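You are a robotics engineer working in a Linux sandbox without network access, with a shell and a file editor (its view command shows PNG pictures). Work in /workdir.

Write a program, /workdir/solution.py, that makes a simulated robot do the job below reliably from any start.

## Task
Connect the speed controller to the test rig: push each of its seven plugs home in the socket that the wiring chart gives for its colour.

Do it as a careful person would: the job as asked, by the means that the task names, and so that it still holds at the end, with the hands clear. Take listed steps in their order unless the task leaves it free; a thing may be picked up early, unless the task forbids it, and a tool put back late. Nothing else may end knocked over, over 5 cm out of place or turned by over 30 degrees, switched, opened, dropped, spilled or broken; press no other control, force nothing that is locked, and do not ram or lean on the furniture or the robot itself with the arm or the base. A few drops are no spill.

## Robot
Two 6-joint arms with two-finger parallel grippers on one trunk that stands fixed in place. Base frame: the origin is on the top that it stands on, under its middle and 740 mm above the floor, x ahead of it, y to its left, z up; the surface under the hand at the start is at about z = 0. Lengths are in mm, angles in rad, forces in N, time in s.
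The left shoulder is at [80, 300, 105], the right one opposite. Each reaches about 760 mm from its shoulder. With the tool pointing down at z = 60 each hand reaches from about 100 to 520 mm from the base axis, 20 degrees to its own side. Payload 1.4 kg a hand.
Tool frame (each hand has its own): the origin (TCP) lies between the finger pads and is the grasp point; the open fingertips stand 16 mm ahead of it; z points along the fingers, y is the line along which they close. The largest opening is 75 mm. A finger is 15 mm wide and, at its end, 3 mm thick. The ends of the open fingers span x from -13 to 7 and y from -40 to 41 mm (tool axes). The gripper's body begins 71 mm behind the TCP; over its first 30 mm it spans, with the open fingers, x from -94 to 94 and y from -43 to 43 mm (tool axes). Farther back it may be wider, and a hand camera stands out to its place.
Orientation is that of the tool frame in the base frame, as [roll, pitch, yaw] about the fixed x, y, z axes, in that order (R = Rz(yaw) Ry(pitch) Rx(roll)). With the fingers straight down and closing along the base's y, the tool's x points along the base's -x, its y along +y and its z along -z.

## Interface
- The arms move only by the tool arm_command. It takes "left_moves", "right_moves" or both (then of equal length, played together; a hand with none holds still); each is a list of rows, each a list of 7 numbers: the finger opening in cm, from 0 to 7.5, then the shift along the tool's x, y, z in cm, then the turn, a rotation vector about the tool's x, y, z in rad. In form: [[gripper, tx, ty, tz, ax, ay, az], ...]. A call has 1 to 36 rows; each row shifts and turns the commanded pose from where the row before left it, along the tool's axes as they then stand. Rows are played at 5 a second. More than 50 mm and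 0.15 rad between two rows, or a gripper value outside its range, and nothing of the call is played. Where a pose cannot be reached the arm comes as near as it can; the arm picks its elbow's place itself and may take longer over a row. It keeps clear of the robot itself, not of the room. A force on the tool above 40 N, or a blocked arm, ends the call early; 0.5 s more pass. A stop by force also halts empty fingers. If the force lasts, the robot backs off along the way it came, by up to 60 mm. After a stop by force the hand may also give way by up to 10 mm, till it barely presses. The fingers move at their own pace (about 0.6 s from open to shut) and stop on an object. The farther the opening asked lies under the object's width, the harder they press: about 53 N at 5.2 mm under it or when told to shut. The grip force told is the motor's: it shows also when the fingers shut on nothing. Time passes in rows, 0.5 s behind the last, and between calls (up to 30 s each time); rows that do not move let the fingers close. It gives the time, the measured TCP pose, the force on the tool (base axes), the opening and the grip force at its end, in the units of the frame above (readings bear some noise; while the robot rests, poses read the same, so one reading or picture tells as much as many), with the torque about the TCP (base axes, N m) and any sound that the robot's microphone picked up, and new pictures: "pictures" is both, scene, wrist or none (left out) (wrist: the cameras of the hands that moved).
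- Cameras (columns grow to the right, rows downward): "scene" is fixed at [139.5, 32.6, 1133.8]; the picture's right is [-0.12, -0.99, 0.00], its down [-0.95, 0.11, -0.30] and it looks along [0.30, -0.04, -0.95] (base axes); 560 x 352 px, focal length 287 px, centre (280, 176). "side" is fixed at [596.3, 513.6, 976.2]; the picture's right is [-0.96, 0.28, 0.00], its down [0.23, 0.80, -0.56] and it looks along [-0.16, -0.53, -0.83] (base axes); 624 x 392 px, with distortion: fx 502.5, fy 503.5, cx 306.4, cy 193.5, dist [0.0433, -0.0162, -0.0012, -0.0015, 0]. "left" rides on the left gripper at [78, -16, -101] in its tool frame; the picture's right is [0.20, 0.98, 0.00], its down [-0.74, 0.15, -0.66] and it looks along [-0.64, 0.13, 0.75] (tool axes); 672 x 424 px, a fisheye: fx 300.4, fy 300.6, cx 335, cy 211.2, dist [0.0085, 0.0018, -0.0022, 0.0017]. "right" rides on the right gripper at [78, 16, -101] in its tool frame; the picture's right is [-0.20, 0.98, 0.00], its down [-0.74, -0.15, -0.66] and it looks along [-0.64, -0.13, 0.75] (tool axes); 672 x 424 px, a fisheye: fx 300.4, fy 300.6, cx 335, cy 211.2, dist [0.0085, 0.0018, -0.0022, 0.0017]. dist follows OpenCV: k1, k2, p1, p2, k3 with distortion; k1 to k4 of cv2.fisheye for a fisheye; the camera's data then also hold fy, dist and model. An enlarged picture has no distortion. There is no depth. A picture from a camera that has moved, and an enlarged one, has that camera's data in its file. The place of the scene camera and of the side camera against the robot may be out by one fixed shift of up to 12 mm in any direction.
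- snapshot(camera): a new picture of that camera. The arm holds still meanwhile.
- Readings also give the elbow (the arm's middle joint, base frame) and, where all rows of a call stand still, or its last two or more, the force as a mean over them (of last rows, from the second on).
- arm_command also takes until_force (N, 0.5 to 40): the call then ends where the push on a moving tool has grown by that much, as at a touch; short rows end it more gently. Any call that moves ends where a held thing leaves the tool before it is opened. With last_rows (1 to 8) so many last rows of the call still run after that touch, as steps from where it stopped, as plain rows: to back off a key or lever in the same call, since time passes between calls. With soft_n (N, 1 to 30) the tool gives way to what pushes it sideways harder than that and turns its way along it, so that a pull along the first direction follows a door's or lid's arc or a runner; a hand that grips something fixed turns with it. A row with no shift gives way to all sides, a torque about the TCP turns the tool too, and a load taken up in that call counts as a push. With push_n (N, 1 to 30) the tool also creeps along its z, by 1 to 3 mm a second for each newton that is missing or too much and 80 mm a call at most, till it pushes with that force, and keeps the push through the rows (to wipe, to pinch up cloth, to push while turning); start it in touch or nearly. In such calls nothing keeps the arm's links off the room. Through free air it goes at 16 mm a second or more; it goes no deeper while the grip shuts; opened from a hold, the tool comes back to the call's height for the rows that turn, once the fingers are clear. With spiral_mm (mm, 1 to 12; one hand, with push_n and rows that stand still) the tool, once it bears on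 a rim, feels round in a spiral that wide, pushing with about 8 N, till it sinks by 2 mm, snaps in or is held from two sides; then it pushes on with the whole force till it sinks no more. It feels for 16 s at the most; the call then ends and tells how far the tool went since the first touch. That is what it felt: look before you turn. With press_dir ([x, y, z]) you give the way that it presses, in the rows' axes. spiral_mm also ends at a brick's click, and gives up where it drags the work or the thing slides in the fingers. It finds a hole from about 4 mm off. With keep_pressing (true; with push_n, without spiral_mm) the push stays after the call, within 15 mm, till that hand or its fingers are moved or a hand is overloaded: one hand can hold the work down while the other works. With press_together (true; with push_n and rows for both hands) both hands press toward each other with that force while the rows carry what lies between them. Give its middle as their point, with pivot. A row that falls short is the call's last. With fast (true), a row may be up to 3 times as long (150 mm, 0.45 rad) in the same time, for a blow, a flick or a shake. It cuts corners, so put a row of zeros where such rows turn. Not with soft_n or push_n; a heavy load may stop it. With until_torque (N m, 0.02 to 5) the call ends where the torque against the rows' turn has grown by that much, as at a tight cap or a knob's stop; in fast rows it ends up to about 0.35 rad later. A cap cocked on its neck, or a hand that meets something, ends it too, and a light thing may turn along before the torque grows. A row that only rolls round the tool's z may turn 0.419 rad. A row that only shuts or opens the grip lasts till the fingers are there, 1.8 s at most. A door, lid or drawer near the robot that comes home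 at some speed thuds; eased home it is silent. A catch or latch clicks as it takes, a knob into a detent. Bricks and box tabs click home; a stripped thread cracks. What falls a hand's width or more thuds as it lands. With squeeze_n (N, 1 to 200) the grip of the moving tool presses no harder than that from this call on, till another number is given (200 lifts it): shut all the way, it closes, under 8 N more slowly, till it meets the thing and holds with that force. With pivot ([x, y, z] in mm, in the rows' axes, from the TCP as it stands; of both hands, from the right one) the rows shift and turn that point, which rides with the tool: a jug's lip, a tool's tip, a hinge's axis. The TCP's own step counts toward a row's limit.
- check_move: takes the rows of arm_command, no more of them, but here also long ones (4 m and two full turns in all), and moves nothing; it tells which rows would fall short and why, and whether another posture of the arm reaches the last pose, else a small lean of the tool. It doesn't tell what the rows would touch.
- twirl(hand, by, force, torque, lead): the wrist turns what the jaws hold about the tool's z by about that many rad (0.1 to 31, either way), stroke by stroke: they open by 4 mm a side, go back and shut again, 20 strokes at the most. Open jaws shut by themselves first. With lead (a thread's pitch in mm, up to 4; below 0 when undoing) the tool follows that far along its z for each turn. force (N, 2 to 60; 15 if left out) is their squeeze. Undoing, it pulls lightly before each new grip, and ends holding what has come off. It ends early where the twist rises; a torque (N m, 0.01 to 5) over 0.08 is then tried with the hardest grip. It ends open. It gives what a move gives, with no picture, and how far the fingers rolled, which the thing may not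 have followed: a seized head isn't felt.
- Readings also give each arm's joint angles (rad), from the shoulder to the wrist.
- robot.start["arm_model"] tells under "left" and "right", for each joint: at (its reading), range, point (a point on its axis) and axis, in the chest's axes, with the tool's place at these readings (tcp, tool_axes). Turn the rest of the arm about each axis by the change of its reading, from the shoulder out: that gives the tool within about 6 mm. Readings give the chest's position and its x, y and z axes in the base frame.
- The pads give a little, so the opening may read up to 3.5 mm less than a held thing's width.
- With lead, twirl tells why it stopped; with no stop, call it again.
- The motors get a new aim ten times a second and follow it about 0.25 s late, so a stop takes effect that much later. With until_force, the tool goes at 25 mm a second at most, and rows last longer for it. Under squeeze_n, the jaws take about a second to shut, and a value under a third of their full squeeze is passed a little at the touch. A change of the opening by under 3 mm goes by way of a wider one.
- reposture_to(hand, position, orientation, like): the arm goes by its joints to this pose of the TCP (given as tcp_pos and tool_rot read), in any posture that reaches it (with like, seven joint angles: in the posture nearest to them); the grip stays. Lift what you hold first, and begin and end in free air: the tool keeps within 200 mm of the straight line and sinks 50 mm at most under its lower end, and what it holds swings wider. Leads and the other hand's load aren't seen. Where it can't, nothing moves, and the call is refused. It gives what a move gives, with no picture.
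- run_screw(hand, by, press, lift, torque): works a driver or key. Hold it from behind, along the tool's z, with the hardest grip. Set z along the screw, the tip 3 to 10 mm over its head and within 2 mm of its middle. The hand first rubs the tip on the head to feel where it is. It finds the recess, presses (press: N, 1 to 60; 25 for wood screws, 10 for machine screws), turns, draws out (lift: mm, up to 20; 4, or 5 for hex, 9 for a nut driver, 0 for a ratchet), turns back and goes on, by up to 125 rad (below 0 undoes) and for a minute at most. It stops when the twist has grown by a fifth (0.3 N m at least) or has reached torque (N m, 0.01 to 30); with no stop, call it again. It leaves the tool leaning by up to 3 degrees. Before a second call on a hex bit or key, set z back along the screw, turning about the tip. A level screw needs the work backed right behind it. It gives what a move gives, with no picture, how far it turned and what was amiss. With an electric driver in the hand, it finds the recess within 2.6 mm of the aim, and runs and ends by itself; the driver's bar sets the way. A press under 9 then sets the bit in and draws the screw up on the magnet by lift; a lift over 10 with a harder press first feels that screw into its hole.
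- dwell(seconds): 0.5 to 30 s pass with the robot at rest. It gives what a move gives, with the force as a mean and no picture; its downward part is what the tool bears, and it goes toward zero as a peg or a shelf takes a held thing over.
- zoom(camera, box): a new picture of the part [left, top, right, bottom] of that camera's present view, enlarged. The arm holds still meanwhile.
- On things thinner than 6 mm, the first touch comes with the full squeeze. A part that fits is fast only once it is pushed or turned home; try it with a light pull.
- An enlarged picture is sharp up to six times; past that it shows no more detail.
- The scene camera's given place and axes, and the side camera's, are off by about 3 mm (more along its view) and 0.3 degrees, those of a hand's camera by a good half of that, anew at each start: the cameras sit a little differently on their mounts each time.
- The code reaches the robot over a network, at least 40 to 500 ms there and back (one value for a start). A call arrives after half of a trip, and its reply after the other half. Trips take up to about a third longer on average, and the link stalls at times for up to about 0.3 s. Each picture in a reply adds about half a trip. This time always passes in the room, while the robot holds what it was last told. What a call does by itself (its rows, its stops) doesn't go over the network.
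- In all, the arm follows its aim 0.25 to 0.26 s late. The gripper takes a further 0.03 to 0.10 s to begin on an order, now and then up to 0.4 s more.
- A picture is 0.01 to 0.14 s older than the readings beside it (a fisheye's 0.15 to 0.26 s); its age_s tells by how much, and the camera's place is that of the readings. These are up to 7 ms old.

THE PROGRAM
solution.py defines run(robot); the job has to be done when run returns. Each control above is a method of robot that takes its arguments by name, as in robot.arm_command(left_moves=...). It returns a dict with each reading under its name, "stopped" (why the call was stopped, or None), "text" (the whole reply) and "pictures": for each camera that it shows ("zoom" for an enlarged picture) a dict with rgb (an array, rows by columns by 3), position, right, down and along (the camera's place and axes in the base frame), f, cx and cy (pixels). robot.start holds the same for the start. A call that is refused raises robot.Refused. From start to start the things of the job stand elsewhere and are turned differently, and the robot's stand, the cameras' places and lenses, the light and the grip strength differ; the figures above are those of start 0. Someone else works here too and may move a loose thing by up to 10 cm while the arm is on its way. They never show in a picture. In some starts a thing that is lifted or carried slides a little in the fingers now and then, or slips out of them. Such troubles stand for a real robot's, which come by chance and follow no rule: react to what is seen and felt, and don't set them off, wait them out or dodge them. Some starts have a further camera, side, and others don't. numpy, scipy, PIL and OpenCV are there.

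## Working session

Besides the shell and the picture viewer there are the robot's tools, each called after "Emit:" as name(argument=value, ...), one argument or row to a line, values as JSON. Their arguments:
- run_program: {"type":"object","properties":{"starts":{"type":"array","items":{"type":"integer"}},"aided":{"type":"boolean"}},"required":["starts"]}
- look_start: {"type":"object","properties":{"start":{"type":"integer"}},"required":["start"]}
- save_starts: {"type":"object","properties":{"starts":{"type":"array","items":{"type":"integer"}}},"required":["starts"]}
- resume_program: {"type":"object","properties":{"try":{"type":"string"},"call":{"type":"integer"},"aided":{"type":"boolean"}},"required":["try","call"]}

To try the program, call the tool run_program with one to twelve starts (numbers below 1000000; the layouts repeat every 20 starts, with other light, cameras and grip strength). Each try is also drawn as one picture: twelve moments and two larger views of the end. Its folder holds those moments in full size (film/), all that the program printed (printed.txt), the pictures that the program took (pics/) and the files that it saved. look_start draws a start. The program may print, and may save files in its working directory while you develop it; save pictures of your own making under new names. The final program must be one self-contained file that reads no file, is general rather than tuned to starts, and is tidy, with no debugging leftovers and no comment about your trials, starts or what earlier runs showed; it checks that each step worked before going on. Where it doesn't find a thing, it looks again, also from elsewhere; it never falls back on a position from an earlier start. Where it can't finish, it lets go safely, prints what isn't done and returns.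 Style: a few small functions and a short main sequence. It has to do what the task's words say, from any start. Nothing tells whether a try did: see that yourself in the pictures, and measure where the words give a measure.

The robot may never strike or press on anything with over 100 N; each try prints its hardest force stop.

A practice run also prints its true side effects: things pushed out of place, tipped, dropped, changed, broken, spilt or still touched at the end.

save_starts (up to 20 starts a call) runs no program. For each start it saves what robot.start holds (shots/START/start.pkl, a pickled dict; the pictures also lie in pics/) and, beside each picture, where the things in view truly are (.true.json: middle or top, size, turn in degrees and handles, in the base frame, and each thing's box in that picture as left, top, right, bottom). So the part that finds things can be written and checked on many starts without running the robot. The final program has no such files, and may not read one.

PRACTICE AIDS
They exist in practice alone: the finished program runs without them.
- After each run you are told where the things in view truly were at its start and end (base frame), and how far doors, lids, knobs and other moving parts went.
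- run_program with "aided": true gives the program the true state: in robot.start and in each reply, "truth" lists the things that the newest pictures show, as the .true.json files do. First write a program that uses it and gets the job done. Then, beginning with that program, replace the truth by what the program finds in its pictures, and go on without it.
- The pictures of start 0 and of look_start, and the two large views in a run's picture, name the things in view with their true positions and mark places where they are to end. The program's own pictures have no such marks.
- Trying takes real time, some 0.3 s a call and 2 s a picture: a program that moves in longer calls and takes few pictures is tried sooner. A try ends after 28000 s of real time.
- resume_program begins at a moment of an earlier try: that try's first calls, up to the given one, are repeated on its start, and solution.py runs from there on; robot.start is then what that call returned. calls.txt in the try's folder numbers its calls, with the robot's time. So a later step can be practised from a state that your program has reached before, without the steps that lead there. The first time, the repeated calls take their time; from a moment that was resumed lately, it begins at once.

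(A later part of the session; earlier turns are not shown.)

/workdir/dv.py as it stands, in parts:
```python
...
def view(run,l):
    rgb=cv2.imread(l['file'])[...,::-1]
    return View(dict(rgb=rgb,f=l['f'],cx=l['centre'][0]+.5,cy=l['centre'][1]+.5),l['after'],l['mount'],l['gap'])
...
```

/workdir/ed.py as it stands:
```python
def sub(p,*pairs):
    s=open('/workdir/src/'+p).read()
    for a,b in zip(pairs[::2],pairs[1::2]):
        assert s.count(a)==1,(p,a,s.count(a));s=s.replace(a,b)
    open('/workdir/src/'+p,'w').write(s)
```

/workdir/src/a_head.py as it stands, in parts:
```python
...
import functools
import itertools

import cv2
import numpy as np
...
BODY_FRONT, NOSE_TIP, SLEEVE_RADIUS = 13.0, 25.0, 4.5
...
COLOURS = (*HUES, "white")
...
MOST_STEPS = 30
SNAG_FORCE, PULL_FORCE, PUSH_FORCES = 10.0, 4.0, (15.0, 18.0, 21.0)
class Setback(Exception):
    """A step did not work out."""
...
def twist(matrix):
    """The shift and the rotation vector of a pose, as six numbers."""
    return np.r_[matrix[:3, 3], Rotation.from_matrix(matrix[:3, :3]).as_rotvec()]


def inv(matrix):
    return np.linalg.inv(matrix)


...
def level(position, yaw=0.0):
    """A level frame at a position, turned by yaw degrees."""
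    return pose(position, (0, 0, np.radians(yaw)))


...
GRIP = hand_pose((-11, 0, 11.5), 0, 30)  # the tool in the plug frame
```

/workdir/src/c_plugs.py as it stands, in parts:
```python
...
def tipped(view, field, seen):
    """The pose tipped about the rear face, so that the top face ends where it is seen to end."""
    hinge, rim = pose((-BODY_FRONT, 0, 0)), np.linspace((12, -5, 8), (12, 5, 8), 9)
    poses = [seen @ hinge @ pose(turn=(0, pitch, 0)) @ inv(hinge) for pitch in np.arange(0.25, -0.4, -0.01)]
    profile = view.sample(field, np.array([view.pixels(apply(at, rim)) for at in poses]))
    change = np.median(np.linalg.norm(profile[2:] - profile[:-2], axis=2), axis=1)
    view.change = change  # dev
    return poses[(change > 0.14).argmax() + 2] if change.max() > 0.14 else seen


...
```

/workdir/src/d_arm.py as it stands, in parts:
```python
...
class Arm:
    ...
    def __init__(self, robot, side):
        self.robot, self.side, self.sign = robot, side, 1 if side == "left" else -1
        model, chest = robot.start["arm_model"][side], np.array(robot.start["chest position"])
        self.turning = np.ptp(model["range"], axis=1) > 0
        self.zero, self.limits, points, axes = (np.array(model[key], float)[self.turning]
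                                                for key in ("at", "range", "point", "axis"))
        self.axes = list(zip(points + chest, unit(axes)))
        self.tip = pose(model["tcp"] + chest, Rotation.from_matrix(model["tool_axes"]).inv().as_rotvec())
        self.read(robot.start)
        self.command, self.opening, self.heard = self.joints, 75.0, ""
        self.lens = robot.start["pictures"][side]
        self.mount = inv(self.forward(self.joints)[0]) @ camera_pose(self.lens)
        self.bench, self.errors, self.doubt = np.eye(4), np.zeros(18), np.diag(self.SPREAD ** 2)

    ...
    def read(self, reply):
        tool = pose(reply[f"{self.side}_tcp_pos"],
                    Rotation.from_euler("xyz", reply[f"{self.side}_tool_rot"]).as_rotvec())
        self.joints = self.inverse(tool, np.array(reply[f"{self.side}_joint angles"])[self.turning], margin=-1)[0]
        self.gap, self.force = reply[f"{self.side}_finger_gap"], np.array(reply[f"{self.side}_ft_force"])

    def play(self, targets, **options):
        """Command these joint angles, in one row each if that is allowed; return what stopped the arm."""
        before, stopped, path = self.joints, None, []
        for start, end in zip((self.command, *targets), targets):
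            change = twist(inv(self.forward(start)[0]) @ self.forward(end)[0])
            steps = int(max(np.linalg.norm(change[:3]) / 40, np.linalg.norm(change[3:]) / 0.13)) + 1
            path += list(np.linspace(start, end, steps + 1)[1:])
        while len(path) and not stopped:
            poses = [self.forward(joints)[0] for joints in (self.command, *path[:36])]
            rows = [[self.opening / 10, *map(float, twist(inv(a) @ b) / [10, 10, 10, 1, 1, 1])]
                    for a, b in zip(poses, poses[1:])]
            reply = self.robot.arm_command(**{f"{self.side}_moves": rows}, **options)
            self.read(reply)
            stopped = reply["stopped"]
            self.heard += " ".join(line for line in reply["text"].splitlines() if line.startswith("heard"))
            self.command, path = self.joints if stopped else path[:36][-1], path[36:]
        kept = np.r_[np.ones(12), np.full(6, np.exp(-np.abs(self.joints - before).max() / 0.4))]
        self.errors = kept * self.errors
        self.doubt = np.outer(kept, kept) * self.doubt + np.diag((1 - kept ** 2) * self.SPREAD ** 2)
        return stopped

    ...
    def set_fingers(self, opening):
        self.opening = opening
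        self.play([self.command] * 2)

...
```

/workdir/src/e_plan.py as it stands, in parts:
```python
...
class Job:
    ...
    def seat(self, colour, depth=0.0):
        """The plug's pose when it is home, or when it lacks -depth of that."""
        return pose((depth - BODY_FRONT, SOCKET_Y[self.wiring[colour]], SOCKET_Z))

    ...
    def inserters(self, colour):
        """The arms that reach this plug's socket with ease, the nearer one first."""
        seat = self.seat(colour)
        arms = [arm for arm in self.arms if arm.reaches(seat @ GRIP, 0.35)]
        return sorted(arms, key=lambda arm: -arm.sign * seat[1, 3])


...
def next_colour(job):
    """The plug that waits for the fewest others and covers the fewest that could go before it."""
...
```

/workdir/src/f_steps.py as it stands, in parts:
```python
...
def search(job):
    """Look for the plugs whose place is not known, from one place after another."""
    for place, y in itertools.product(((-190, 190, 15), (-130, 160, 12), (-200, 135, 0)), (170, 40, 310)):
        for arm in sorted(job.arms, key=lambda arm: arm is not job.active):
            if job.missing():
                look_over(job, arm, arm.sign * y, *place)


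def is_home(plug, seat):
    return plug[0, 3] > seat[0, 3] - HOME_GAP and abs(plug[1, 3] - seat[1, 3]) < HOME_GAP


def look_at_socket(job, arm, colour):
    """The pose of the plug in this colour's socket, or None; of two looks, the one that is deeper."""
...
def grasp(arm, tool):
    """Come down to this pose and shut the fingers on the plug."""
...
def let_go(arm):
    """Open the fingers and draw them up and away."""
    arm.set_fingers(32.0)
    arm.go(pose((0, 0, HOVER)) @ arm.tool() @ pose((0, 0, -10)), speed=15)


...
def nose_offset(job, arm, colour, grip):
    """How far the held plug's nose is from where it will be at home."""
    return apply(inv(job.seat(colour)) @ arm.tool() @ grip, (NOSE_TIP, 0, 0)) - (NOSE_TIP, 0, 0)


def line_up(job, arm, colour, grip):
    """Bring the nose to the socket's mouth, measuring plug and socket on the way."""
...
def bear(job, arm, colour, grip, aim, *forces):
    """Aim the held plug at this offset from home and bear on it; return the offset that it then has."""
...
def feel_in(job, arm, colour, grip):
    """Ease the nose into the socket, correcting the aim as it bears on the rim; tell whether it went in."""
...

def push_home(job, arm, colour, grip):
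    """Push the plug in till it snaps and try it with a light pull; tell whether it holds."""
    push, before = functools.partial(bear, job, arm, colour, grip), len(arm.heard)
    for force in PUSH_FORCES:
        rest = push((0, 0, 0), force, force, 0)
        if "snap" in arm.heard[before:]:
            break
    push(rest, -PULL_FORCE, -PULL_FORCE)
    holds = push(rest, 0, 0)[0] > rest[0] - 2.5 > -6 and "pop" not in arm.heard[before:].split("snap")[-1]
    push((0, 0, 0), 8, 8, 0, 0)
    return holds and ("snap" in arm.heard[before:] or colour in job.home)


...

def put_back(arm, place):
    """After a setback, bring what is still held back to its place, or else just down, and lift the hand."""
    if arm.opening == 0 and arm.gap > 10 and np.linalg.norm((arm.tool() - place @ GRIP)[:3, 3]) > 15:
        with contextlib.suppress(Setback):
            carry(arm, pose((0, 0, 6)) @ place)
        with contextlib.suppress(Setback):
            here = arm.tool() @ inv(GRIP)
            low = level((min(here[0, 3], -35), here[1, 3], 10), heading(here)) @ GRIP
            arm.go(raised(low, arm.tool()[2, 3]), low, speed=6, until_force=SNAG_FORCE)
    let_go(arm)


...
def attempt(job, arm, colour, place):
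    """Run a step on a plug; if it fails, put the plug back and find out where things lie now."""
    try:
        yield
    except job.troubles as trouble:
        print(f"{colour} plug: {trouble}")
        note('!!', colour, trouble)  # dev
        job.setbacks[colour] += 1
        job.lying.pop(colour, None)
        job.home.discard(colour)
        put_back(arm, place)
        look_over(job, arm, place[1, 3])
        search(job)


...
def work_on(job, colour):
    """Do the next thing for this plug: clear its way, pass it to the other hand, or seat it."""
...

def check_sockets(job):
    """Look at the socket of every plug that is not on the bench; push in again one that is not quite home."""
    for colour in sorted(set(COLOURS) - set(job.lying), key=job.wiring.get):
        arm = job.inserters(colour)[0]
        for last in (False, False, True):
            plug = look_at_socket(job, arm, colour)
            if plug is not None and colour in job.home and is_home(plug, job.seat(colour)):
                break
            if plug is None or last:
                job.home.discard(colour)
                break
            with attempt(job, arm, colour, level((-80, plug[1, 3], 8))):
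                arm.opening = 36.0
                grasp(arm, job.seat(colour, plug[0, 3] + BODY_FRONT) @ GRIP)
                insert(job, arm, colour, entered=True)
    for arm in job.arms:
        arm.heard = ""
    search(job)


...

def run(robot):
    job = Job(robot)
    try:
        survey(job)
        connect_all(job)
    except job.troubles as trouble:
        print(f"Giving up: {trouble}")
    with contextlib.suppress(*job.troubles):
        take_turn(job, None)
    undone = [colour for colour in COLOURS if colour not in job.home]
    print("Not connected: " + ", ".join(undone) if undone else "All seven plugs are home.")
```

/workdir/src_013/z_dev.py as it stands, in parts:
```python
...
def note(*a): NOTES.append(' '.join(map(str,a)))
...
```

```bash
cd /workdir && cat > /tmp/e.py <<'EOF'
from ed import sub
sub('c_plugs.py','poses[(change > 0.14).argmax() + 2] if change.max() > 0.14','poses[(change > 0.16).argmax() + 2] if change.max() > 0.16','    view.change = change  # dev\n','')
sub('a_head.py','import itertools\n','import itertools\nimport re\n')
sub('d_arm.py','''        self.command, self.opening, self.heard = self.joints, 75.0, ""
''','''        self.command, self.opening = self.joints, 75.0
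        self.latched = self.popped = False  # what the plugs' catches were heard to do
''','''            self.heard += " ".join(line for line in reply["text"].splitlines() if line.startswith("heard"))
''','''            for sound in re.findall("snap|pop", " ".join(re.findall("heard:.*", reply["text"]))):
                self.latched, self.popped = sound == "snap", self.popped or sound == "pop"
''')
s=open('src/f_steps.py').read()
i=s.index('def push_home');j=s.index('def put_back')
s=s[:i]+'''def square_grip(job, arm, colour, grip):
    """Let the socket hold a plug that is tipped in the fingers, and take it anew; return the grip."""
    if twist(GRIP @ grip)[4] > -0.06:  # tipped farther nose up, the fingers would meet the rig too soon
        return grip
    offset = bear(job, arm, colour, grip, nose_offset(job, arm, colour, grip), 0, 0)
    note('    regrip')  # dev
    arm.set_fingers(30.0)
    grasp(arm, job.seat(colour, offset[0]) @ GRIP)
    return inv(GRIP)


def push_home(job, arm, colour, grip):
    """Push the plug in till it snaps and try it with a light pull; tell whether it holds."""
    push = functools.partial(bear, job, arm, colour, grip)
    for force in PUSH_FORCES:
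        rest = push((0, 0, 0), force, force, 0)
        if arm.latched:
            break
    push(rest, -PULL_FORCE, -PULL_FORCE)
    holds = push(rest, 0, 0)[0] > rest[0] - 2.5
    push((0, 0, 0), 8, 8, 0, 0)
    return holds and arm.latched


def insert(job, arm, colour):
    """Seat the plug that is held in front of its socket."""
    grip = inv(GRIP)
    for _ in range(3):
        grip, arm.latched = line_up(job, arm, colour, grip), False
        if feel_in(job, arm, colour, grip):
            grip = square_grip(job, arm, colour, grip)
            if push_home(job, arm, colour, grip):
                job.home.add(colour)
                return let_go(arm)
        bear(job, arm, colour, grip, (-18, 0, 0), -PULL_FORCE, 0, 0)
    raise Setback("it does not go home")


def reseat(job, arm, colour, plug, afresh):
    """Take hold of a plug that is in its socket but not home; push it on, or else draw it out and seat it anew."""
    arm.opening, arm.latched = 36.0, colour in job.home
    grasp(arm, job.seat(colour, plug[0, 3] + BODY_FRONT) @ GRIP)
    if not afresh and push_home(job, arm, colour, inv(GRIP)):
        job.home.add(colour)
        return let_go(arm)
    job.home.discard(colour)
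    bear(job, arm, colour, inv(GRIP), (-18, 0, 0), -PULL_FORCE, 0, 0)
    insert(job, arm, colour)


'''+s[j:]
i=s.index('def check_sockets');j=s.index('def run(')
s=s[:i]+'''def check_socket(job, colour):
    """See whether this plug is home, and seat it again if it is only partly in."""
    arm = job.inserters(colour)[0]
    for tries in range(3):
        plug = look_at_socket(job, arm, colour)
        if plug is not None and colour in job.home and is_home(plug, job.seat(colour)):
            return
        if plug is None or tries == 2:
            return job.home.discard(colour)
        with attempt(job, arm, colour, level((-80, plug[1, 3], 8))):
            reseat(job, arm, colour, plug, afresh=tries > 0)


def connect_all(job):
    """Seat plug after plug; check the sockets when one is heard to pop out, and at the end."""
    for _ in range(MOST_STEPS):
        if not job.lying or any(arm.popped for arm in job.arms):
            for colour in sorted(set(COLOURS) - set(job.lying), key=job.wiring.get):
                check_socket(job, colour)
            for arm in job.arms:
                arm.popped = False
            search(job)
        if not job.lying:
            return
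        work_on(job, next_colour(job))


'''+s[j:]
open('src/f_steps.py','w').write(s)
sub('f_steps.py','        job.lying.pop(colour, None)\n        job.home.discard(colour)\n','        job.lying.pop(colour, None)\n')
EOF
python /tmp/e.py; grep -h -o "heard.*" runs/01[0-3]*/notes.txt | sort | uniq -c; ./build.sh dev
```

```text
      3 heard: pop
    387 heard: snap
```

Emit:
run_program(
  starts=[40,41,42,43,44,45,46,47,48,49,50,51],
)

```text
start 40: the program ran to its end; ended at 573 s after 279 calls; force stops 0; side effects: none; picture: runs/014_start40/film.png
truly, at the start (base frame, mm): green loom lead middle [304.0, -110.0, 4.0]; green loom plug middle [338.0, -46.0, 8.0], turned 3.0 degrees; purple loom lead middle [333.0, -127.0, 4.0]; purple loom plug middle [435.0, -69.0, 8.0], turned 1.0 degrees; yellow loom lead middle [260.0, -160.0, 4.0]; yellow loom plug middle [373.0, -212.0, 8.0], turned -86.0 degrees; orange loom lead middle [255.0, -187.0, 4.0]; orange loom plug middle [388.0, -254.0, 8.0], turned -92.0 degrees; blue loom lead middle [311.0, 144.0, 4.0]; blue loom plug middle [342.0, 63.0, 8.0], turned 180.0 degrees; red loom lead middle [298.0, 185.0, 4.0]; red loom plug middle [378.0, 117.0, 8.0], turned -178.0 degrees; white loom lead middle [272.0, 217.0, 4.0]; white loom plug middle [417.0, 267.0, 8.0], turned -87.0 degrees; scrap tray middle [335.0, 480.0, 13.0], turned -93.0 degrees; brass thumb nut middle [285.0, 662.0, 110.0], turned -90.0 degrees
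truly, at the end (base frame, mm): green loom lead middle [360.0, -84.0, 13.0]; green loom plug middle [483.0, -55.0, 38.0], turned -89.0 degrees; purple loom lead middle [328.0, -152.0, 11.0]; purple loom plug middle [483.0, -205.0, 38.0], turned -90.0 degrees; yellow loom lead middle [334.0, -125.0, 15.0]; yellow loom plug middle [483.0, -130.0, 38.0], turned -90.0 degrees; orange loom lead middle [348.0, -15.0, 13.0]; orange loom plug middle [483.0, 95.0, 38.0], turned -90.0 degrees; blue loom lead middle [346.0, 159.0, 15.0]; blue loom plug middle [483.0, 170.0, 38.0], turned -90.0 degrees; red loom lead middle [351.0, 110.0, 10.0]; red loom plug middle [483.0, 20.0, 38.0], turned -90.0 degrees; white loom lead middle [317.0, 206.0, 11.0]; white loom plug middle [483.0, 245.0, 38.0], turned -90.0 degrees; scrap tray middle [335.0, 480.0, 13.0], turned -93.0 degrees; brass thumb nut middle [285.0, 662.0, 110.0], turned -90.0 degrees
All seven plugs are home.
elbow room 68 b(r)bp(y)pgrywoo cpu 68 s, robot 573 s, calls 279, pictures 72

start 41: the program ran to its end; ended at 467 s after 274 calls; force stops 0; side effects: none; picture: runs/014_start41/film.png
truly, at the start (base frame, mm): green loom lead middle [314.0, -101.0, 4.0]; green loom plug middle [355.0, -23.0, 8.0], turned -6.0 degrees; purple loom lead middle [340.0, -139.0, 4.0]; purple loom plug middle [448.0, -102.0, 8.0], turned -3.0 degrees; yellow loom lead middle [263.0, -156.0, 4.0]; yellow loom plug middle [379.0, -203.0, 8.0], turned -89.0 degrees; orange loom lead middle [244.0, -191.0, 4.0]; orange loom plug middle [365.0, -272.0, 8.0], turned -92.0 degrees; blue loom lead middle [309.0, 155.0, 4.0]; blue loom plug middle [357.0, 89.0, 8.0], turned -178.0 degrees; red loom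 lead middle [322.0, 177.0, 4.0]; red loom plug middle [412.0, 103.0, 8.0], turned 177.0 degrees; white loom lead middle [276.0, 232.0, 4.0]; white loom plug middle [415.0, 321.0, 8.0], turned -97.0 degrees; scrap tray middle [335.0, 480.0, 13.0], turned -93.0 degrees; brass thumb nut middle [285.0, 662.0, 110.0], turned -90.0 degrees
truly, at the end (base frame, mm): green loom lead middle [360.0, -83.0, 13.0]; green loom plug middle [483.0, -55.0, 38.0], turned -90.0 degrees; purple loom lead middle [330.0, -156.0, 11.0]; purple loom plug middle [483.0, -205.0, 38.0], turned -89.0 degrees; yellow loom lead middle [334.0, -125.0, 14.0]; yellow loom plug middle [483.0, -130.0, 38.0], turned -90.0 degrees; orange loom lead middle [349.0, -16.0, 13.0]; orange loom plug middle [483.0, 95.0, 38.0], turned -89.0 degrees; blue loom lead middle [347.0, 159.0, 15.0]; blue loom plug middle [483.0, 170.0, 38.0], turned -90.0 degrees; red loom lead middle [350.0, 109.0, 10.0]; red loom plug middle [483.0, 20.0, 38.0], turned -90.0 degrees; white loom lead middle [314.0, 205.0, 11.0]; white loom plug middle [483.0, 245.0, 38.0], turned -90.0 degrees; scrap tray middle [335.0, 480.0, 13.0], turned -93.0 degrees; brass thumb nut middle [285.0, 662.0, 110.0], turned -90.0 degrees
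All seven plugs are home.
elbow room 76 brp(y)pgyoow cpu 72 s, robot 466 s, calls 274, pictures 69

start 42: the program ran to its end; ended at 574 s after 281 calls; force stops 0; side effects: none; picture: runs/014_start42/film.png
truly, at the start (base frame, mm): green loom lead middle [326.0, -43.0, 4.0]; green loom plug middle [371.0, 41.0, 8.0], turned -3.0 degrees; purple loom lead middle [337.0, -98.0, 4.0]; purple loom plug middle [441.0, -76.0, 8.0], turned 0.0 degrees; yellow loom lead middle [297.0, -112.0, 4.0]; yellow loom plug middle [429.0, -180.0, 8.0], turned -85.0 degrees; orange loom lead middle [281.0, -142.0, 4.0]; orange loom plug middle [426.0, -225.0, 8.0], turned -85.0 degrees; blue loom lead middle [308.0, 205.0, 4.0]; blue loom plug middle [355.0, 140.0, 8.0], turned -179.0 degrees; red loom lead middle [317.0, 240.0, 4.0]; red loom plug middle [409.0, 184.0, 8.0], turned -180.0 degrees; white loom lead middle [276.0, 268.0, 4.0]; white loom plug middle [423.0, 311.0, 8.0], turned -98.0 degrees; scrap tray middle [335.0, 530.0, 13.0], turned -93.0 degrees; brass thumb nut middle [285.0, 712.0, 110.0], turned -90.0 degrees
truly, at the end (base frame, mm): green loom lead middle [358.0, -33.0, 14.0]; green loom plug middle [483.0, -5.0, 38.0], turned -90.0 degrees; purple loom lead middle [331.0, -106.0, 11.0]; purple loom plug middle [483.0, -155.0, 38.0], turned -90.0 degrees; yellow loom lead middle [332.0, -74.0, 14.0]; yellow loom plug middle [483.0, -80.0, 38.0], turned -90.0 degrees; orange loom lead middle [348.0, 35.0, 12.0]; orange loom plug middle [483.0, 145.0, 38.0], turned -90.0 degrees; blue loom lead middle [347.0, 209.0, 15.0]; blue loom plug middle [483.0, 220.0, 38.0], turned -90.0 degrees; red loom lead middle [350.0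, 159.0, 11.0]; red loom plug middle [483.0, 70.0, 38.0], turned -90.0 degrees; white loom lead middle [316.0, 255.0, 11.0]; white loom plug middle [483.0, 295.0, 38.0], turned -90.0 degrees; scrap tray middle [335.0, 530.0, 13.0], turned -93.0 degrees; brass thumb nut middle [285.0, 712.0, 110.0], turned -90.0 degrees
All seven plugs are home.
elbow room 19 gb(r)brp(y)pwyoo cpu 63 s, robot 574 s, calls 281, pictures 72

start 43: the program ran to its end; ended at 505 s after 292 calls; force stops 0; side effects: none; picture: runs/014_start43/film.png
truly, at the start (base frame, mm): green loom lead middle [327.0, -95.0, 4.0]; green loom plug middle [369.0, -14.0, 8.0], turned 3.0 degrees; purple loom lead middle [317.0, -140.0, 4.0]; purple loom plug middle [402.0, -91.0, 8.0], turned 1.0 degrees; yellow loom lead middle [281.0, -161.0, 4.0]; yellow loom plug middle [407.0, -218.0, 8.0], turned -84.0 degrees; orange loom lead middle [269.0, -196.0, 4.0]; orange loom plug middle [404.0, -299.0, 8.0], turned -93.0 degrees; blue loom lead middle [313.0, 136.0, 4.0]; blue loom plug middle [346.0, 48.0, 8.0], turned -172.0 degrees; red loom lead middle [313.0, 183.0, 4.0]; red loom plug middle [405.0, 115.0, 8.0], turned -174.0 degrees; white loom lead middle [278.0, 231.0, 4.0]; white loom plug middle [421.0, 322.0, 8.0], turned -88.0 degrees; scrap tray middle [335.0, 480.0, 13.0], turned -93.0 degrees; motor leaflet middle [589.0, 700.0, 133.0], turned -90.0 degrees
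truly, at the end (base frame, mm): green loom lead middle [359.0, -83.0, 14.0]; green loom plug middle [483.0, -55.0, 38.0], turned -89.0 degrees; purple loom lead middle [329.0, -156.0, 12.0]; purple loom plug middle [483.0, -205.0, 38.0], turned -90.0 degrees; yellow loom lead middle [332.0, -124.0, 15.0]; yellow loom plug middle [483.0, -130.0, 38.0], turned -90.0 degrees; orange loom lead middle [349.0, -15.0, 12.0]; orange loom plug middle [483.0, 95.0, 38.0], turned -89.0 degrees; blue loom lead middle [346.0, 158.0, 15.0]; blue loom plug middle [483.0, 170.0, 38.0], turned -90.0 degrees; red loom lead middle [351.0, 109.0, 10.0]; red loom plug middle [483.0, 20.0, 38.0], turned -90.0 degrees; white loom lead middle [314.0, 204.0, 11.0]; white loom plug middle [483.0, 245.0, 38.0], turned -90.0 degrees; scrap tray middle [335.0, 480.0, 13.0], turned -93.0 degrees
All seven plugs are home.
elbow room 101 b(r)brp(y)pgywoo cpu 67 s, robot 504 s, calls 292, pictures 76

start 44: the program ran to its end; ended at 479 s after 268 calls; force stops 0; side effects: none; picture: runs/014_start44/film.png
truly, at the start (base frame, mm): green loom lead middle [329.0, -86.0, 4.0]; green loom plug middle [372.0, 4.0, 8.0], turned -4.0 degrees; purple loom lead middle [314.0, -150.0, 4.0]; purple loom plug middle [399.0, -119.0, 8.0], turned 5.0 degrees; yellow loom lead middle [288.0, -157.0, 4.0]; yellow loom plug middle [420.0, -215.0, 8.0], turned -96.0 degrees; orange loom lead middle [256.0, -189.0, 4.0]; orange loom plug middle [387.0, -257.0, 8.0], turned -88.0 degrees; blue loom lead middle [308.0, 161.0, 4.0]; blue loom plug middle [364.0, 106.0, 8.0], turned -177.0 degrees; red loom lead middle [332.0, 179.0, 4.0]; red loom plug middle [433.0, 114.0, 8.0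], turned 176.0 degrees; white loom lead middle [274.0, 221.0, 4.0]; white loom plug middle [419.0, 280.0, 8.0], turned -91.0 degrees; scrap tray middle [335.0, 480.0, 13.0], turned -93.0 degrees; brass thumb nut middle [285.0, 662.0, 110.0], turned -90.0 degrees
truly, at the end (base frame, mm): green loom lead middle [358.0, -82.0, 14.0]; green loom plug middle [483.0, -55.0, 38.0], turned -90.0 degrees; purple loom lead middle [330.0, -156.0, 11.0]; purple loom plug middle [483.0, -205.0, 38.0], turned -90.0 degrees; yellow loom lead middle [332.0, -124.0, 15.0]; yellow loom plug middle [483.0, -130.0, 38.0], turned -90.0 degrees; orange loom lead middle [349.0, -15.0, 12.0]; orange loom plug middle [483.0, 95.0, 38.0], turned -90.0 degrees; blue loom lead middle [348.0, 159.0, 15.0]; blue loom plug middle [483.0, 170.0, 38.0], turned -91.0 degrees; red loom lead middle [349.0, 108.0, 9.0]; red loom plug middle [483.0, 20.0, 38.0], turned -90.0 degrees; white loom lead middle [316.0, 205.0, 11.0]; white loom plug middle [483.0, 245.0, 38.0], turned -90.0 degrees; scrap tray middle [335.0, 480.0, 13.0], turned -93.0 degrees; brass thumb nut middle [285.0, 662.0, 110.0], turned -90.0 degrees
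All seven plugs are home.
elbow room 69 gbrp(y)pywoo cpu 64 s, robot 479 s, calls 268, pictures 69

start 45: the program ran to its end; ended at 541 s after 259 calls; force stops 0; side effects: none; picture: runs/014_start45/film.png
truly, at the start (base frame, mm): green loom lead middle [225.0, -83.0, 4.0]; green loom plug middle [257.0, 11.0, 8.0], turned -4.0 degrees; purple loom lead middle [212.0, -151.0, 4.0]; purple loom plug middle [297.0, -123.0, 8.0], turned 4.0 degrees; yellow loom lead middle [192.0, -160.0, 4.0]; yellow loom plug middle [325.0, -227.0, 8.0], turned -91.0 degrees; orange loom lead middle [161.0, -190.0, 4.0]; orange loom plug middle [296.0, -265.0, 8.0], turned -89.0 degrees; blue loom lead middle [209.0, 153.0, 4.0]; blue loom plug middle [247.0, 85.0, 8.0], turned 175.0 degrees; red loom lead middle [210.0, 197.0, 4.0]; red loom plug middle [293.0, 151.0, 8.0], turned 174.0 degrees; white loom lead middle [186.0, 231.0, 4.0]; white loom plug middle [332.0, 326.0, 8.0], turned -91.0 degrees; scrap tray middle [235.0, 480.0, 13.0], turned -93.0 degrees; motor leaflet middle [489.0, 700.0, 133.0], turned -90.0 degrees
truly, at the end (base frame, mm): green loom lead middle [257.0, -83.0, 14.0]; green loom plug middle [383.0, -55.0, 38.0], turned -90.0 degrees; purple loom lead middle [230.0, -156.0, 11.0]; purple loom plug middle [383.0, -205.0, 38.0], turned -90.0 degrees; yellow loom lead middle [231.0, -124.0, 15.0]; yellow loom plug middle [383.0, -130.0, 38.0], turned -90.0 degrees; orange loom lead middle [247.0, -14.0, 12.0]; orange loom plug middle [383.0, 95.0, 38.0], turned -90.0 degrees; blue loom lead middle [247.0, 159.0, 15.0]; blue loom plug middle [383.0, 170.0, 38.0], turned -90.0 degrees; red loom lead middle [251.0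, 109.0, 10.0]; red loom plug middle [383.0, 20.0, 38.0], turned -90.0 degrees; white loom lead middle [214.0, 204.0, 11.0]; white loom plug middle [383.0, 245.0, 38.0], turned -90.0 degrees; scrap tray middle [235.0, 480.0, 13.0], turned -93.0 degrees; brass thumb nut middle [185.0, 662.0, 110.0], turned -90.0 degrees
All seven plugs are home.
elbow room 28 gb(r)brp(y)pyow cpu 69 s, robot 541 s, calls 259, pictures 70

start 46: the program ran to its end; ended at 485 s after 280 calls; force stops 0; side effects: none; picture: runs/014_start46/film.png
truly, at the start (base frame, mm): green loom lead middle [319.0, -137.0, 4.0]; green loom plug middle [346.0, -47.0, 8.0], turned -3.0 degrees; purple loom lead middle [344.0, -174.0, 4.0]; purple loom plug middle [443.0, -112.0, 8.0], turned 3.0 degrees; yellow loom lead middle [282.0, -207.0, 4.0]; yellow loom plug middle [410.0, -261.0, 8.0], turned -94.0 degrees; orange loom lead middle [258.0, -239.0, 4.0]; orange loom plug middle [391.0, -315.0, 8.0], turned -94.0 degrees; blue loom lead middle [312.0, 98.0, 4.0]; blue loom plug middle [351.0, 23.0, 8.0], turned -180.0 degrees; red loom lead middle [336.0, 132.0, 4.0]; red loom plug middle [453.0, 75.0, 8.0], turned -174.0 degrees; white loom lead middle [262.0, 178.0, 4.0]; white loom plug middle [398.0, 263.0, 8.0], turned -85.0 degrees; scrap tray middle [335.0, 430.0, 13.0], turned -93.0 degrees; brass thumb nut middle [285.0, 612.0, 110.0], turned -90.0 degrees
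truly, at the end (base frame, mm): green loom lead middle [358.0, -133.0, 13.0]; green loom plug middle [483.0, -105.0, 38.0], turned -89.0 degrees; purple loom lead middle [330.0, -206.0, 11.0]; purple loom plug middle [483.0, -255.0, 38.0], turned -90.0 degrees; yellow loom lead middle [332.0, -175.0, 15.0]; yellow loom plug middle [483.0, -180.0, 38.0], turned -90.0 degrees; orange loom lead middle [349.0, -65.0, 12.0]; orange loom plug middle [482.0, 45.0, 38.0], turned -90.0 degrees; blue loom lead middle [347.0, 109.0, 15.0]; blue loom plug middle [483.0, 120.0, 38.0], turned -90.0 degrees; red loom lead middle [350.0, 58.0, 10.0]; red loom plug middle [483.0, -30.0, 38.0], turned -90.0 degrees; white loom lead middle [316.0, 155.0, 11.0]; white loom plug middle [483.0, 195.0, 38.0], turned -89.0 degrees; scrap tray middle [335.0, 430.0, 13.0], turned -93.0 degrees; brass thumb nut middle [285.0, 612.0, 110.0], turned -90.0 degrees
All seven plugs are home.
elbow room 149 b(r)bp(y)pgryoow cpu 72 s, robot 485 s, calls 280, pictures 72

start 47: the program ran to its end; ended at 494 s after 266 calls; force stops 0; side effects: none; picture: runs/014_start47/film.png
truly, at the start (base frame, mm): green loom lead middle [332.0, -34.0, 4.0]; green loom plug middle [362.0, 58.0, 8.0], turned 8.0 degrees; purple loom lead middle [350.0, -84.0, 4.0]; purple loom plug middle [453.0, -42.0, 8.0], turned 5.0 degrees; yellow loom lead middle [304.0, -104.0, 4.0]; yellow loom plug middle [444.0, -150.0, 8.0], turned -84.0 degrees; orange loom lead middle [246.0, -138.0, 4.0]; orange loom plug middle [369.0, -199.0, 8.0], turned -83.0 degrees; blue loom lead middle [305.0, 196.0, 4.0]; blue loom plug middle [329.0, 119.0, 8.0], turned 175.0 degrees; red loom lead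 middle [309.0, 240.0, 4.0]; red loom plug middle [391.0, 182.0, 8.0], turned 176.0 degrees; white loom lead middle [278.0, 271.0, 4.0]; white loom plug middle [427.0, 328.0, 8.0], turned -93.0 degrees; scrap tray middle [335.0, 530.0, 13.0], turned -93.0 degrees; brass thumb nut middle [285.0, 712.0, 110.0], turned -90.0 degrees
truly, at the end (base frame, mm): green loom lead middle [359.0, -33.0, 14.0]; green loom plug middle [483.0, -5.0, 38.0], turned -90.0 degrees; purple loom lead middle [330.0, -106.0, 11.0]; purple loom plug middle [483.0, -155.0, 38.0], turned -90.0 degrees; yellow loom lead middle [332.0, -74.0, 15.0]; yellow loom plug middle [483.0, -80.0, 38.0], turned -90.0 degrees; orange loom lead middle [349.0, 35.0, 12.0]; orange loom plug middle [483.0, 145.0, 38.0], turned -90.0 degrees; blue loom lead middle [346.0, 208.0, 15.0]; blue loom plug middle [483.0, 220.0, 38.0], turned -90.0 degrees; red loom lead middle [352.0, 159.0, 10.0]; red loom plug middle [483.0, 70.0, 38.0], turned -90.0 degrees; white loom lead middle [315.0, 255.0, 11.0]; white loom plug middle [483.0, 295.0, 38.0], turned -90.0 degrees; scrap tray middle [335.0, 530.0, 13.0], turned -93.0 degrees; brass thumb nut middle [285.0, 712.0, 110.0], turned -90.0 degrees
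All seven plugs are home.
elbow room 25 b(r)bp(y)pgrywoo cpu 66 s, robot 494 s, calls 266, pictures 72

start 48: the program ran to its end; ended at 479 s after 278 calls; force stops 0; side effects: none; picture: runs/014_start48/film.png
truly, at the start (base frame, mm): green loom lead middle [307.0, -53.0, 4.0]; green loom plug middle [341.0, 23.0, 8.0], turned -3.0 degrees; purple loom lead middle [328.0, -74.0, 4.0]; purple loom plug middle [416.0, -1.0, 8.0], turned -1.0 degrees; yellow loom lead middle [303.0, -102.0, 4.0]; yellow loom plug middle [442.0, -140.0, 8.0], turned -83.0 degrees; orange loom lead middle [259.0, -144.0, 4.0]; orange loom plug middle [390.0, -226.0, 8.0], turned -84.0 degrees; blue loom lead middle [325.0, 194.0, 4.0]; blue loom plug middle [367.0, 116.0, 8.0], turned 173.0 degrees; red loom lead middle [303.0, 253.0, 4.0]; red loom plug middle [390.0, 219.0, 8.0], turned 179.0 degrees; white loom lead middle [272.0, 274.0, 4.0]; white loom plug middle [416.0, 338.0, 8.0], turned -92.0 degrees; scrap tray middle [335.0, 530.0, 13.0], turned -93.0 degrees; brass thumb nut middle [285.0, 712.0, 110.0], turned -90.0 degrees
truly, at the end (base frame, mm): green loom lead middle [359.0, -34.0, 14.0]; green loom plug middle [483.0, -5.0, 38.0], turned -89.0 degrees; purple loom lead middle [329.0, -105.0, 12.0]; purple loom plug middle [483.0, -155.0, 38.0], turned -89.0 degrees; yellow loom lead middle [331.0, -74.0, 15.0]; yellow loom plug middle [483.0, -80.0, 38.0], turned -90.0 degrees; orange loom lead middle [347.0, 35.0, 12.0]; orange loom plug middle [483.0, 145.0, 38.0], turned -89.0 degrees; blue loom lead middle [347.0, 209.0, 15.0]; blue loom plug middle [483.0, 220.0, 38.0], turned -90.0 degrees; red loom lead middle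 [351.0, 159.0, 10.0]; red loom plug middle [483.0, 70.0, 38.0], turned -90.0 degrees; white loom lead middle [316.0, 255.0, 11.0]; white loom plug middle [483.0, 295.0, 38.0], turned -90.0 degrees; scrap tray middle [335.0, 530.0, 13.0], turned -93.0 degrees; brass thumb nut middle [285.0, 712.0, 110.0], turned -90.0 degrees
All seven plugs are home.
elbow room 39 b(r)bp(y)pgrywoo cpu 69 s, robot 479 s, calls 278, pictures 72

start 49: the program ran to its end; ended at 616 s after 320 calls; force stops 0; side effects: none; picture: runs/014_start49/film.png
truly, at the start (base frame, mm): green loom lead middle [283.0, -93.0, 4.0]; green loom plug middle [329.0, -11.0, 8.0], turned 4.0 degrees; purple loom lead middle [273.0, -140.0, 4.0]; purple loom plug middle [362.0, -94.0, 8.0], turned 5.0 degrees; yellow loom lead middle [245.0, -148.0, 5.0]; yellow loom plug middle [381.0, -179.0, 8.0], turned -92.0 degrees; orange loom lead middle [198.0, -194.0, 4.0]; orange loom plug middle [321.0, -288.0, 8.0], turned -94.0 degrees; blue loom lead middle [244.0, 154.0, 4.0]; blue loom plug middle [278.0, 87.0, 8.0], turned -173.0 degrees; red loom lead middle [283.0, 183.0, 4.0]; red loom plug middle [406.0, 135.0, 8.0], turned -175.0 degrees; white loom lead middle [226.0, 232.0, 4.0]; white loom plug middle [367.0, 319.0, 8.0], turned -96.0 degrees; scrap tray middle [285.0, 480.0, 13.0], turned -93.0 degrees; brass thumb nut middle [235.0, 662.0, 110.0], turned -90.0 degrees
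truly, at the end (base frame, mm): green loom lead middle [309.0, -82.0, 13.0]; green loom plug middle [433.0, -55.0, 38.0], turned -90.0 degrees; purple loom lead middle [280.0, -156.0, 11.0]; purple loom plug middle [433.0, -205.0, 38.0], turned -90.0 degrees; yellow loom lead middle [282.0, -125.0, 16.0]; yellow loom plug middle [433.0, -130.0, 38.0], turned -90.0 degrees; orange loom lead middle [298.0, -15.0, 13.0]; orange loom plug middle [433.0, 95.0, 38.0], turned -90.0 degrees; blue loom lead middle [297.0, 159.0, 16.0]; blue loom plug middle [433.0, 170.0, 38.0], turned -90.0 degrees; red loom lead middle [299.0, 107.0, 10.0]; red loom plug middle [433.0, 20.0, 38.0], turned -90.0 degrees; white loom lead middle [264.0, 205.0, 11.0]; white loom plug middle [433.0, 245.0, 38.0], turned -90.0 degrees; scrap tray middle [285.0, 480.0, 13.0], turned -93.0 degrees; brass thumb nut middle [235.0, 662.0, 110.0], turned -90.0 degrees
blue plug: it does not sit well in the fingers
All seven plugs are home.
elbow room 74 b(r)bbp(y)pgrywoo cpu 76 s, robot 615 s, calls 320, pictures 84

start 50: the program ran to its end; ended at 498 s after 258 calls; force stops 0; side effects: none; picture: runs/014_start50/film.png
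truly, at the start (base frame, mm): green loom lead middle [329.0, -83.0, 4.0]; green loom plug middle [359.0, 9.0, 8.0], turned 4.0 degrees; purple loom lead middle [328.0, -142.0, 4.0]; purple loom plug middle [433.0, -105.0, 8.0], turned -6.0 degrees; yellow loom lead middle [279.0, -157.0, 4.0]; yellow loom plug middle [405.0, -214.0, 8.0], turned -97.0 degrees; orange loom lead middle [263.0, -192.0, 4.0]; orange loom plug middle [399.0, -274.0, 8.0], turned -88.0 degrees; blue loom lead middle [317.0, 149.0, 4.0]; blue loom plug middle [369.0, 76.0, 8.0], turned -176.0 degrees; red loom lead middle [306.0, 199.0, 4.0]; red loom plug middle [391.0, 157.0, 8.0], turned 177.0 degrees; white loom lead middle [260.0, 233.0, 4.0]; white loom plug middle [390.0, 321.0, 8.0], turned -97.0 degrees; scrap tray middle [335.0, 480.0, 13.0], turned -93.0 degrees; brass thumb nut middle [285.0, 662.0, 110.0], turned -90.0 degrees
truly, at the end (base frame, mm): green loom lead middle [358.0, -82.0, 13.0]; green loom plug middle [483.0, -55.0, 38.0], turned -90.0 degrees; purple loom lead middle [330.0, -155.0, 11.0]; purple loom plug middle [483.0, -205.0, 38.0], turned -89.0 degrees; yellow loom lead middle [332.0, -125.0, 15.0]; yellow loom plug middle [483.0, -130.0, 38.0], turned -90.0 degrees; orange loom lead middle [347.0, -14.0, 12.0]; orange loom plug middle [483.0, 95.0, 38.0], turned -90.0 degrees; blue loom lead middle [346.0, 158.0, 15.0]; blue loom plug middle [483.0, 170.0, 38.0], turned -90.0 degrees; red loom lead middle [351.0, 109.0, 10.0]; red loom plug middle [483.0, 20.0, 38.0], turned -90.0 degrees; white loom lead middle [315.0, 205.0, 11.0]; white loom plug middle [483.0, 245.0, 38.0], turned -90.0 degrees; scrap tray middle [335.0, 480.0, 13.0], turned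 -93.0 degrees; brass thumb nut middle [285.0, 662.0, 110.0], turned -90.0 degrees
All seven plugs are home.
elbow room 95 b(r)bp(y)pgryoow cpu 74 s, robot 498 s, calls 258, pictures 72

start 51: the program ran to its end; ended at 528 s after 252 calls; force stops 0; side effects: none; picture: runs/014_start51/film.png
truly, at the start (base frame, mm): green loom lead middle [321.0, -101.0, 4.0]; green loom plug middle [370.0, -25.0, 8.0], turned -4.0 degrees; purple loom lead middle [305.0, -149.0, 4.0]; purple loom plug middle [379.0, -113.0, 8.0], turned 8.0 degrees; yellow loom lead middle [262.0, -162.0, 4.0]; yellow loom plug middle [374.0, -223.0, 8.0], turned -92.0 degrees; orange loom lead middle [291.0, -193.0, 6.0]; orange loom plug middle [437.0, -297.0, 8.0], turned -94.0 degrees; blue loom lead middle [317.0, 135.0, 4.0]; blue loom plug middle [345.0, 45.0, 8.0], turned -179.0 degrees; red loom lead middle [342.0, 178.0, 4.0]; red loom plug middle [450.0, 116.0, 8.0], turned 177.0 degrees; white loom lead middle [290.0, 218.0, 4.0]; white loom plug middle [446.0, 267.0, 8.0], turned -97.0 degrees; scrap tray middle [335.0, 480.0, 13.0], turned -93.0 degrees; brass thumb nut middle [285.0, 662.0, 110.0], turned -90.0 degrees
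truly, at the end (base frame, mm): green loom lead middle [359.0, -83.0, 13.0]; green loom plug middle [483.0, -55.0, 38.0], turned -89.0 degrees; purple loom lead middle [330.0, -156.0, 11.0]; purple loom plug middle [483.0, -205.0, 38.0], turned -90.0 degrees; yellow loom lead middle [335.0, -125.0, 13.0]; yellow loom plug middle [483.0, -130.0, 38.0], turned -89.0 degrees; orange loom lead middle [351.0, -15.0, 12.0]; orange loom plug middle [483.0, 95.0, 38.0], turned -90.0 degrees; blue loom lead middle [346.0, 159.0, 15.0]; blue loom plug middle [483.0, 170.0, 38.0], turned -90.0 degrees; red loom lead middle [350.0, 109.0, 9.0]; red loom plug middle [483.0, 20.0, 38.0], turned -91.0 degrees; white loom lead middle [314.0, 205.0, 11.0]; white loom plug middle [483.0, 245.0, 38.0], turned -90.0 degrees; scrap tray middle [335.0, 480.0, 13.0], turned -93.0 degrees; brass thumb nut middle [285.0, 662.0, 110.0], turned -90.0 degrees
All seven plugs are home.
elbow room 94 brp(y)pgywoo cpu 59 s, robot 528 s, calls 252, pictures 69
```

```bash
cd /workdir && cp -r src src_014 && grep -v "rig \[" runs/014_start49/notes.txt | grep -B12 -A22 '^!!' | cut -c1-140; grep -c regrip runs/014*/notes.txt | tr '\n' ' '; for d in runs/014*; do echo -n "$(grep -c 'press \[-18' $d/notes.txt) "; done; echo; grep -h "\*\[" runs/014*/notes.txt | grep -v "heard: snap$" | cut -c1-200
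```

```text
    see [44] red 0.85 [-53.9  85.3   8.1   0.  -87.9]
    see [44] blue 0.83 [-162.6   72.8    7.9    0.1  -82.5]
    see [44] green 0.87 [-109.7  -37.3    7.8    0.1   95.2]
== blue subject blue left blockers []
    see [46] purple 0.89 [ -76.2 -121.1    7.8    0.2   95.4]
    see [46] red 0.85 [-53.8  85.3   8.1   0.  -87.9]
    see [46] blue 0.84 [-162.6   72.7    7.9    0.   -82.5]
    see [46] green 0.87 [-109.7  -37.4    7.8    0.1   95.1]
    plug [48] 0.85 [ 1.4 -0.1  0.2 -0.5  0.5 -0.8] opening 36
    closed 20.4 [ 0.2 -0.1 -0.5 -0.1 -0.3 -0.4]
    carried [ 0.7 -0.5  0.1] gap 19.8
    in hand [52] 0.70/0.58 [ -3.5  -0.2  -2.9 -21.7] gap 19.8
!! blue it does not sit well in the fingers
    carried [ 1.7 -1.   5.4] gap 19.8
    see [58] purple 0.89 [ -76.2 -120.9    7.8    0.2   95.3]
    see [58] red 0.85 [-53.8  85.3   8.1   0.  -87.9]
    see [58] blue 0.82 [-156.3   73.1    8.     0.1  -76.5]
    see [58] green 0.87 [-109.7  -37.2    7.8    0.1   95. ]
== blue subject blue left blockers []
    see [60] purple 0.88 [ -76.  -120.8    7.8    0.2   95.2]
    see [60] red 0.85 [-53.7  85.5   8.1   0.  -88.1]
    see [60] blue 0.84 [-156.1   73.2    8.     0.1  -76.3]
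    see [60] green 0.87 [-109.5  -37.1    7.8    0.1   95. ]
    plug [62] 0.73 [ 2.  -0.6  0.5 -0.4 -0.2 -2. ] opening 36
    closed 20.0 [-0.1  1.2  0.2 -0.1 -0.1  0.1]
    carried [ 0.2  0.2 -0.8] gap 20.0
    in hand [68] 0.94/0.95 [-0.5  0.4  1.2 -1.6] gap 20.0
    in hand [71] 0.98/0.88 [-1.3  0.2  1.5 -1.7] gap 20.0
    tip [-13.9   0.7  -0.1] 2
    press [-11.   0.   0.] (1, 2, 2) tip [-8.8  0.8  0.1] [ 0.3 -1.3  1.7]
    press [-11.   -0.6  -0.1] (1, 2, 2) tip [-8.8  0.9  0. ] [-0.6 -0.3  0.2]
    press [-8.  -1.2 -0.1] (3, 4, 4) tip [-5.4  1.   0.4] [-2.8 -0.9 -0.5]
  *[78] 175s  heard: snap
    press [0 0 0] (15.0, 15.0, 0) tip [ 0.   0.  -0.4] [ 1.  -0.5  0.6]
    press [ 0.   0.  -0.4] (-4.0, -4.0) tip [-1.4 -1.2 -1. ] [ 4.2 -0.2 -0.1]
runs/014_start40/notes.txt:0 runs/014_start41/notes.txt:0 runs/014_start42/notes.txt:0 runs/014_start43/notes.txt:0 runs/014_start44/notes.txt:0 runs/014_start45/notes.txt:0 runs/014_start46/notes.txt:0 runs/014_start47/notes.txt:0 runs/014_start48/notes.txt:0 runs/014_start49/notes.txt:0 runs/014_start50/notes.txt:0 runs/014_start51/notes.txt:0 0 0 0 1 0 0 0 0 0 2 0 0 
  *[129] 284s  right hand out of reach, approached as far as the arm can: row 17 (row 17: the arm would meet the robot's body; short by 7.0 mm and 0.0 rad)
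  *[130] 286s  right hand out of reach, approached as far as the arm can: row 2 (row 2: the arm would meet the robot's body; short by 3.0 mm and 0.0 rad)
```

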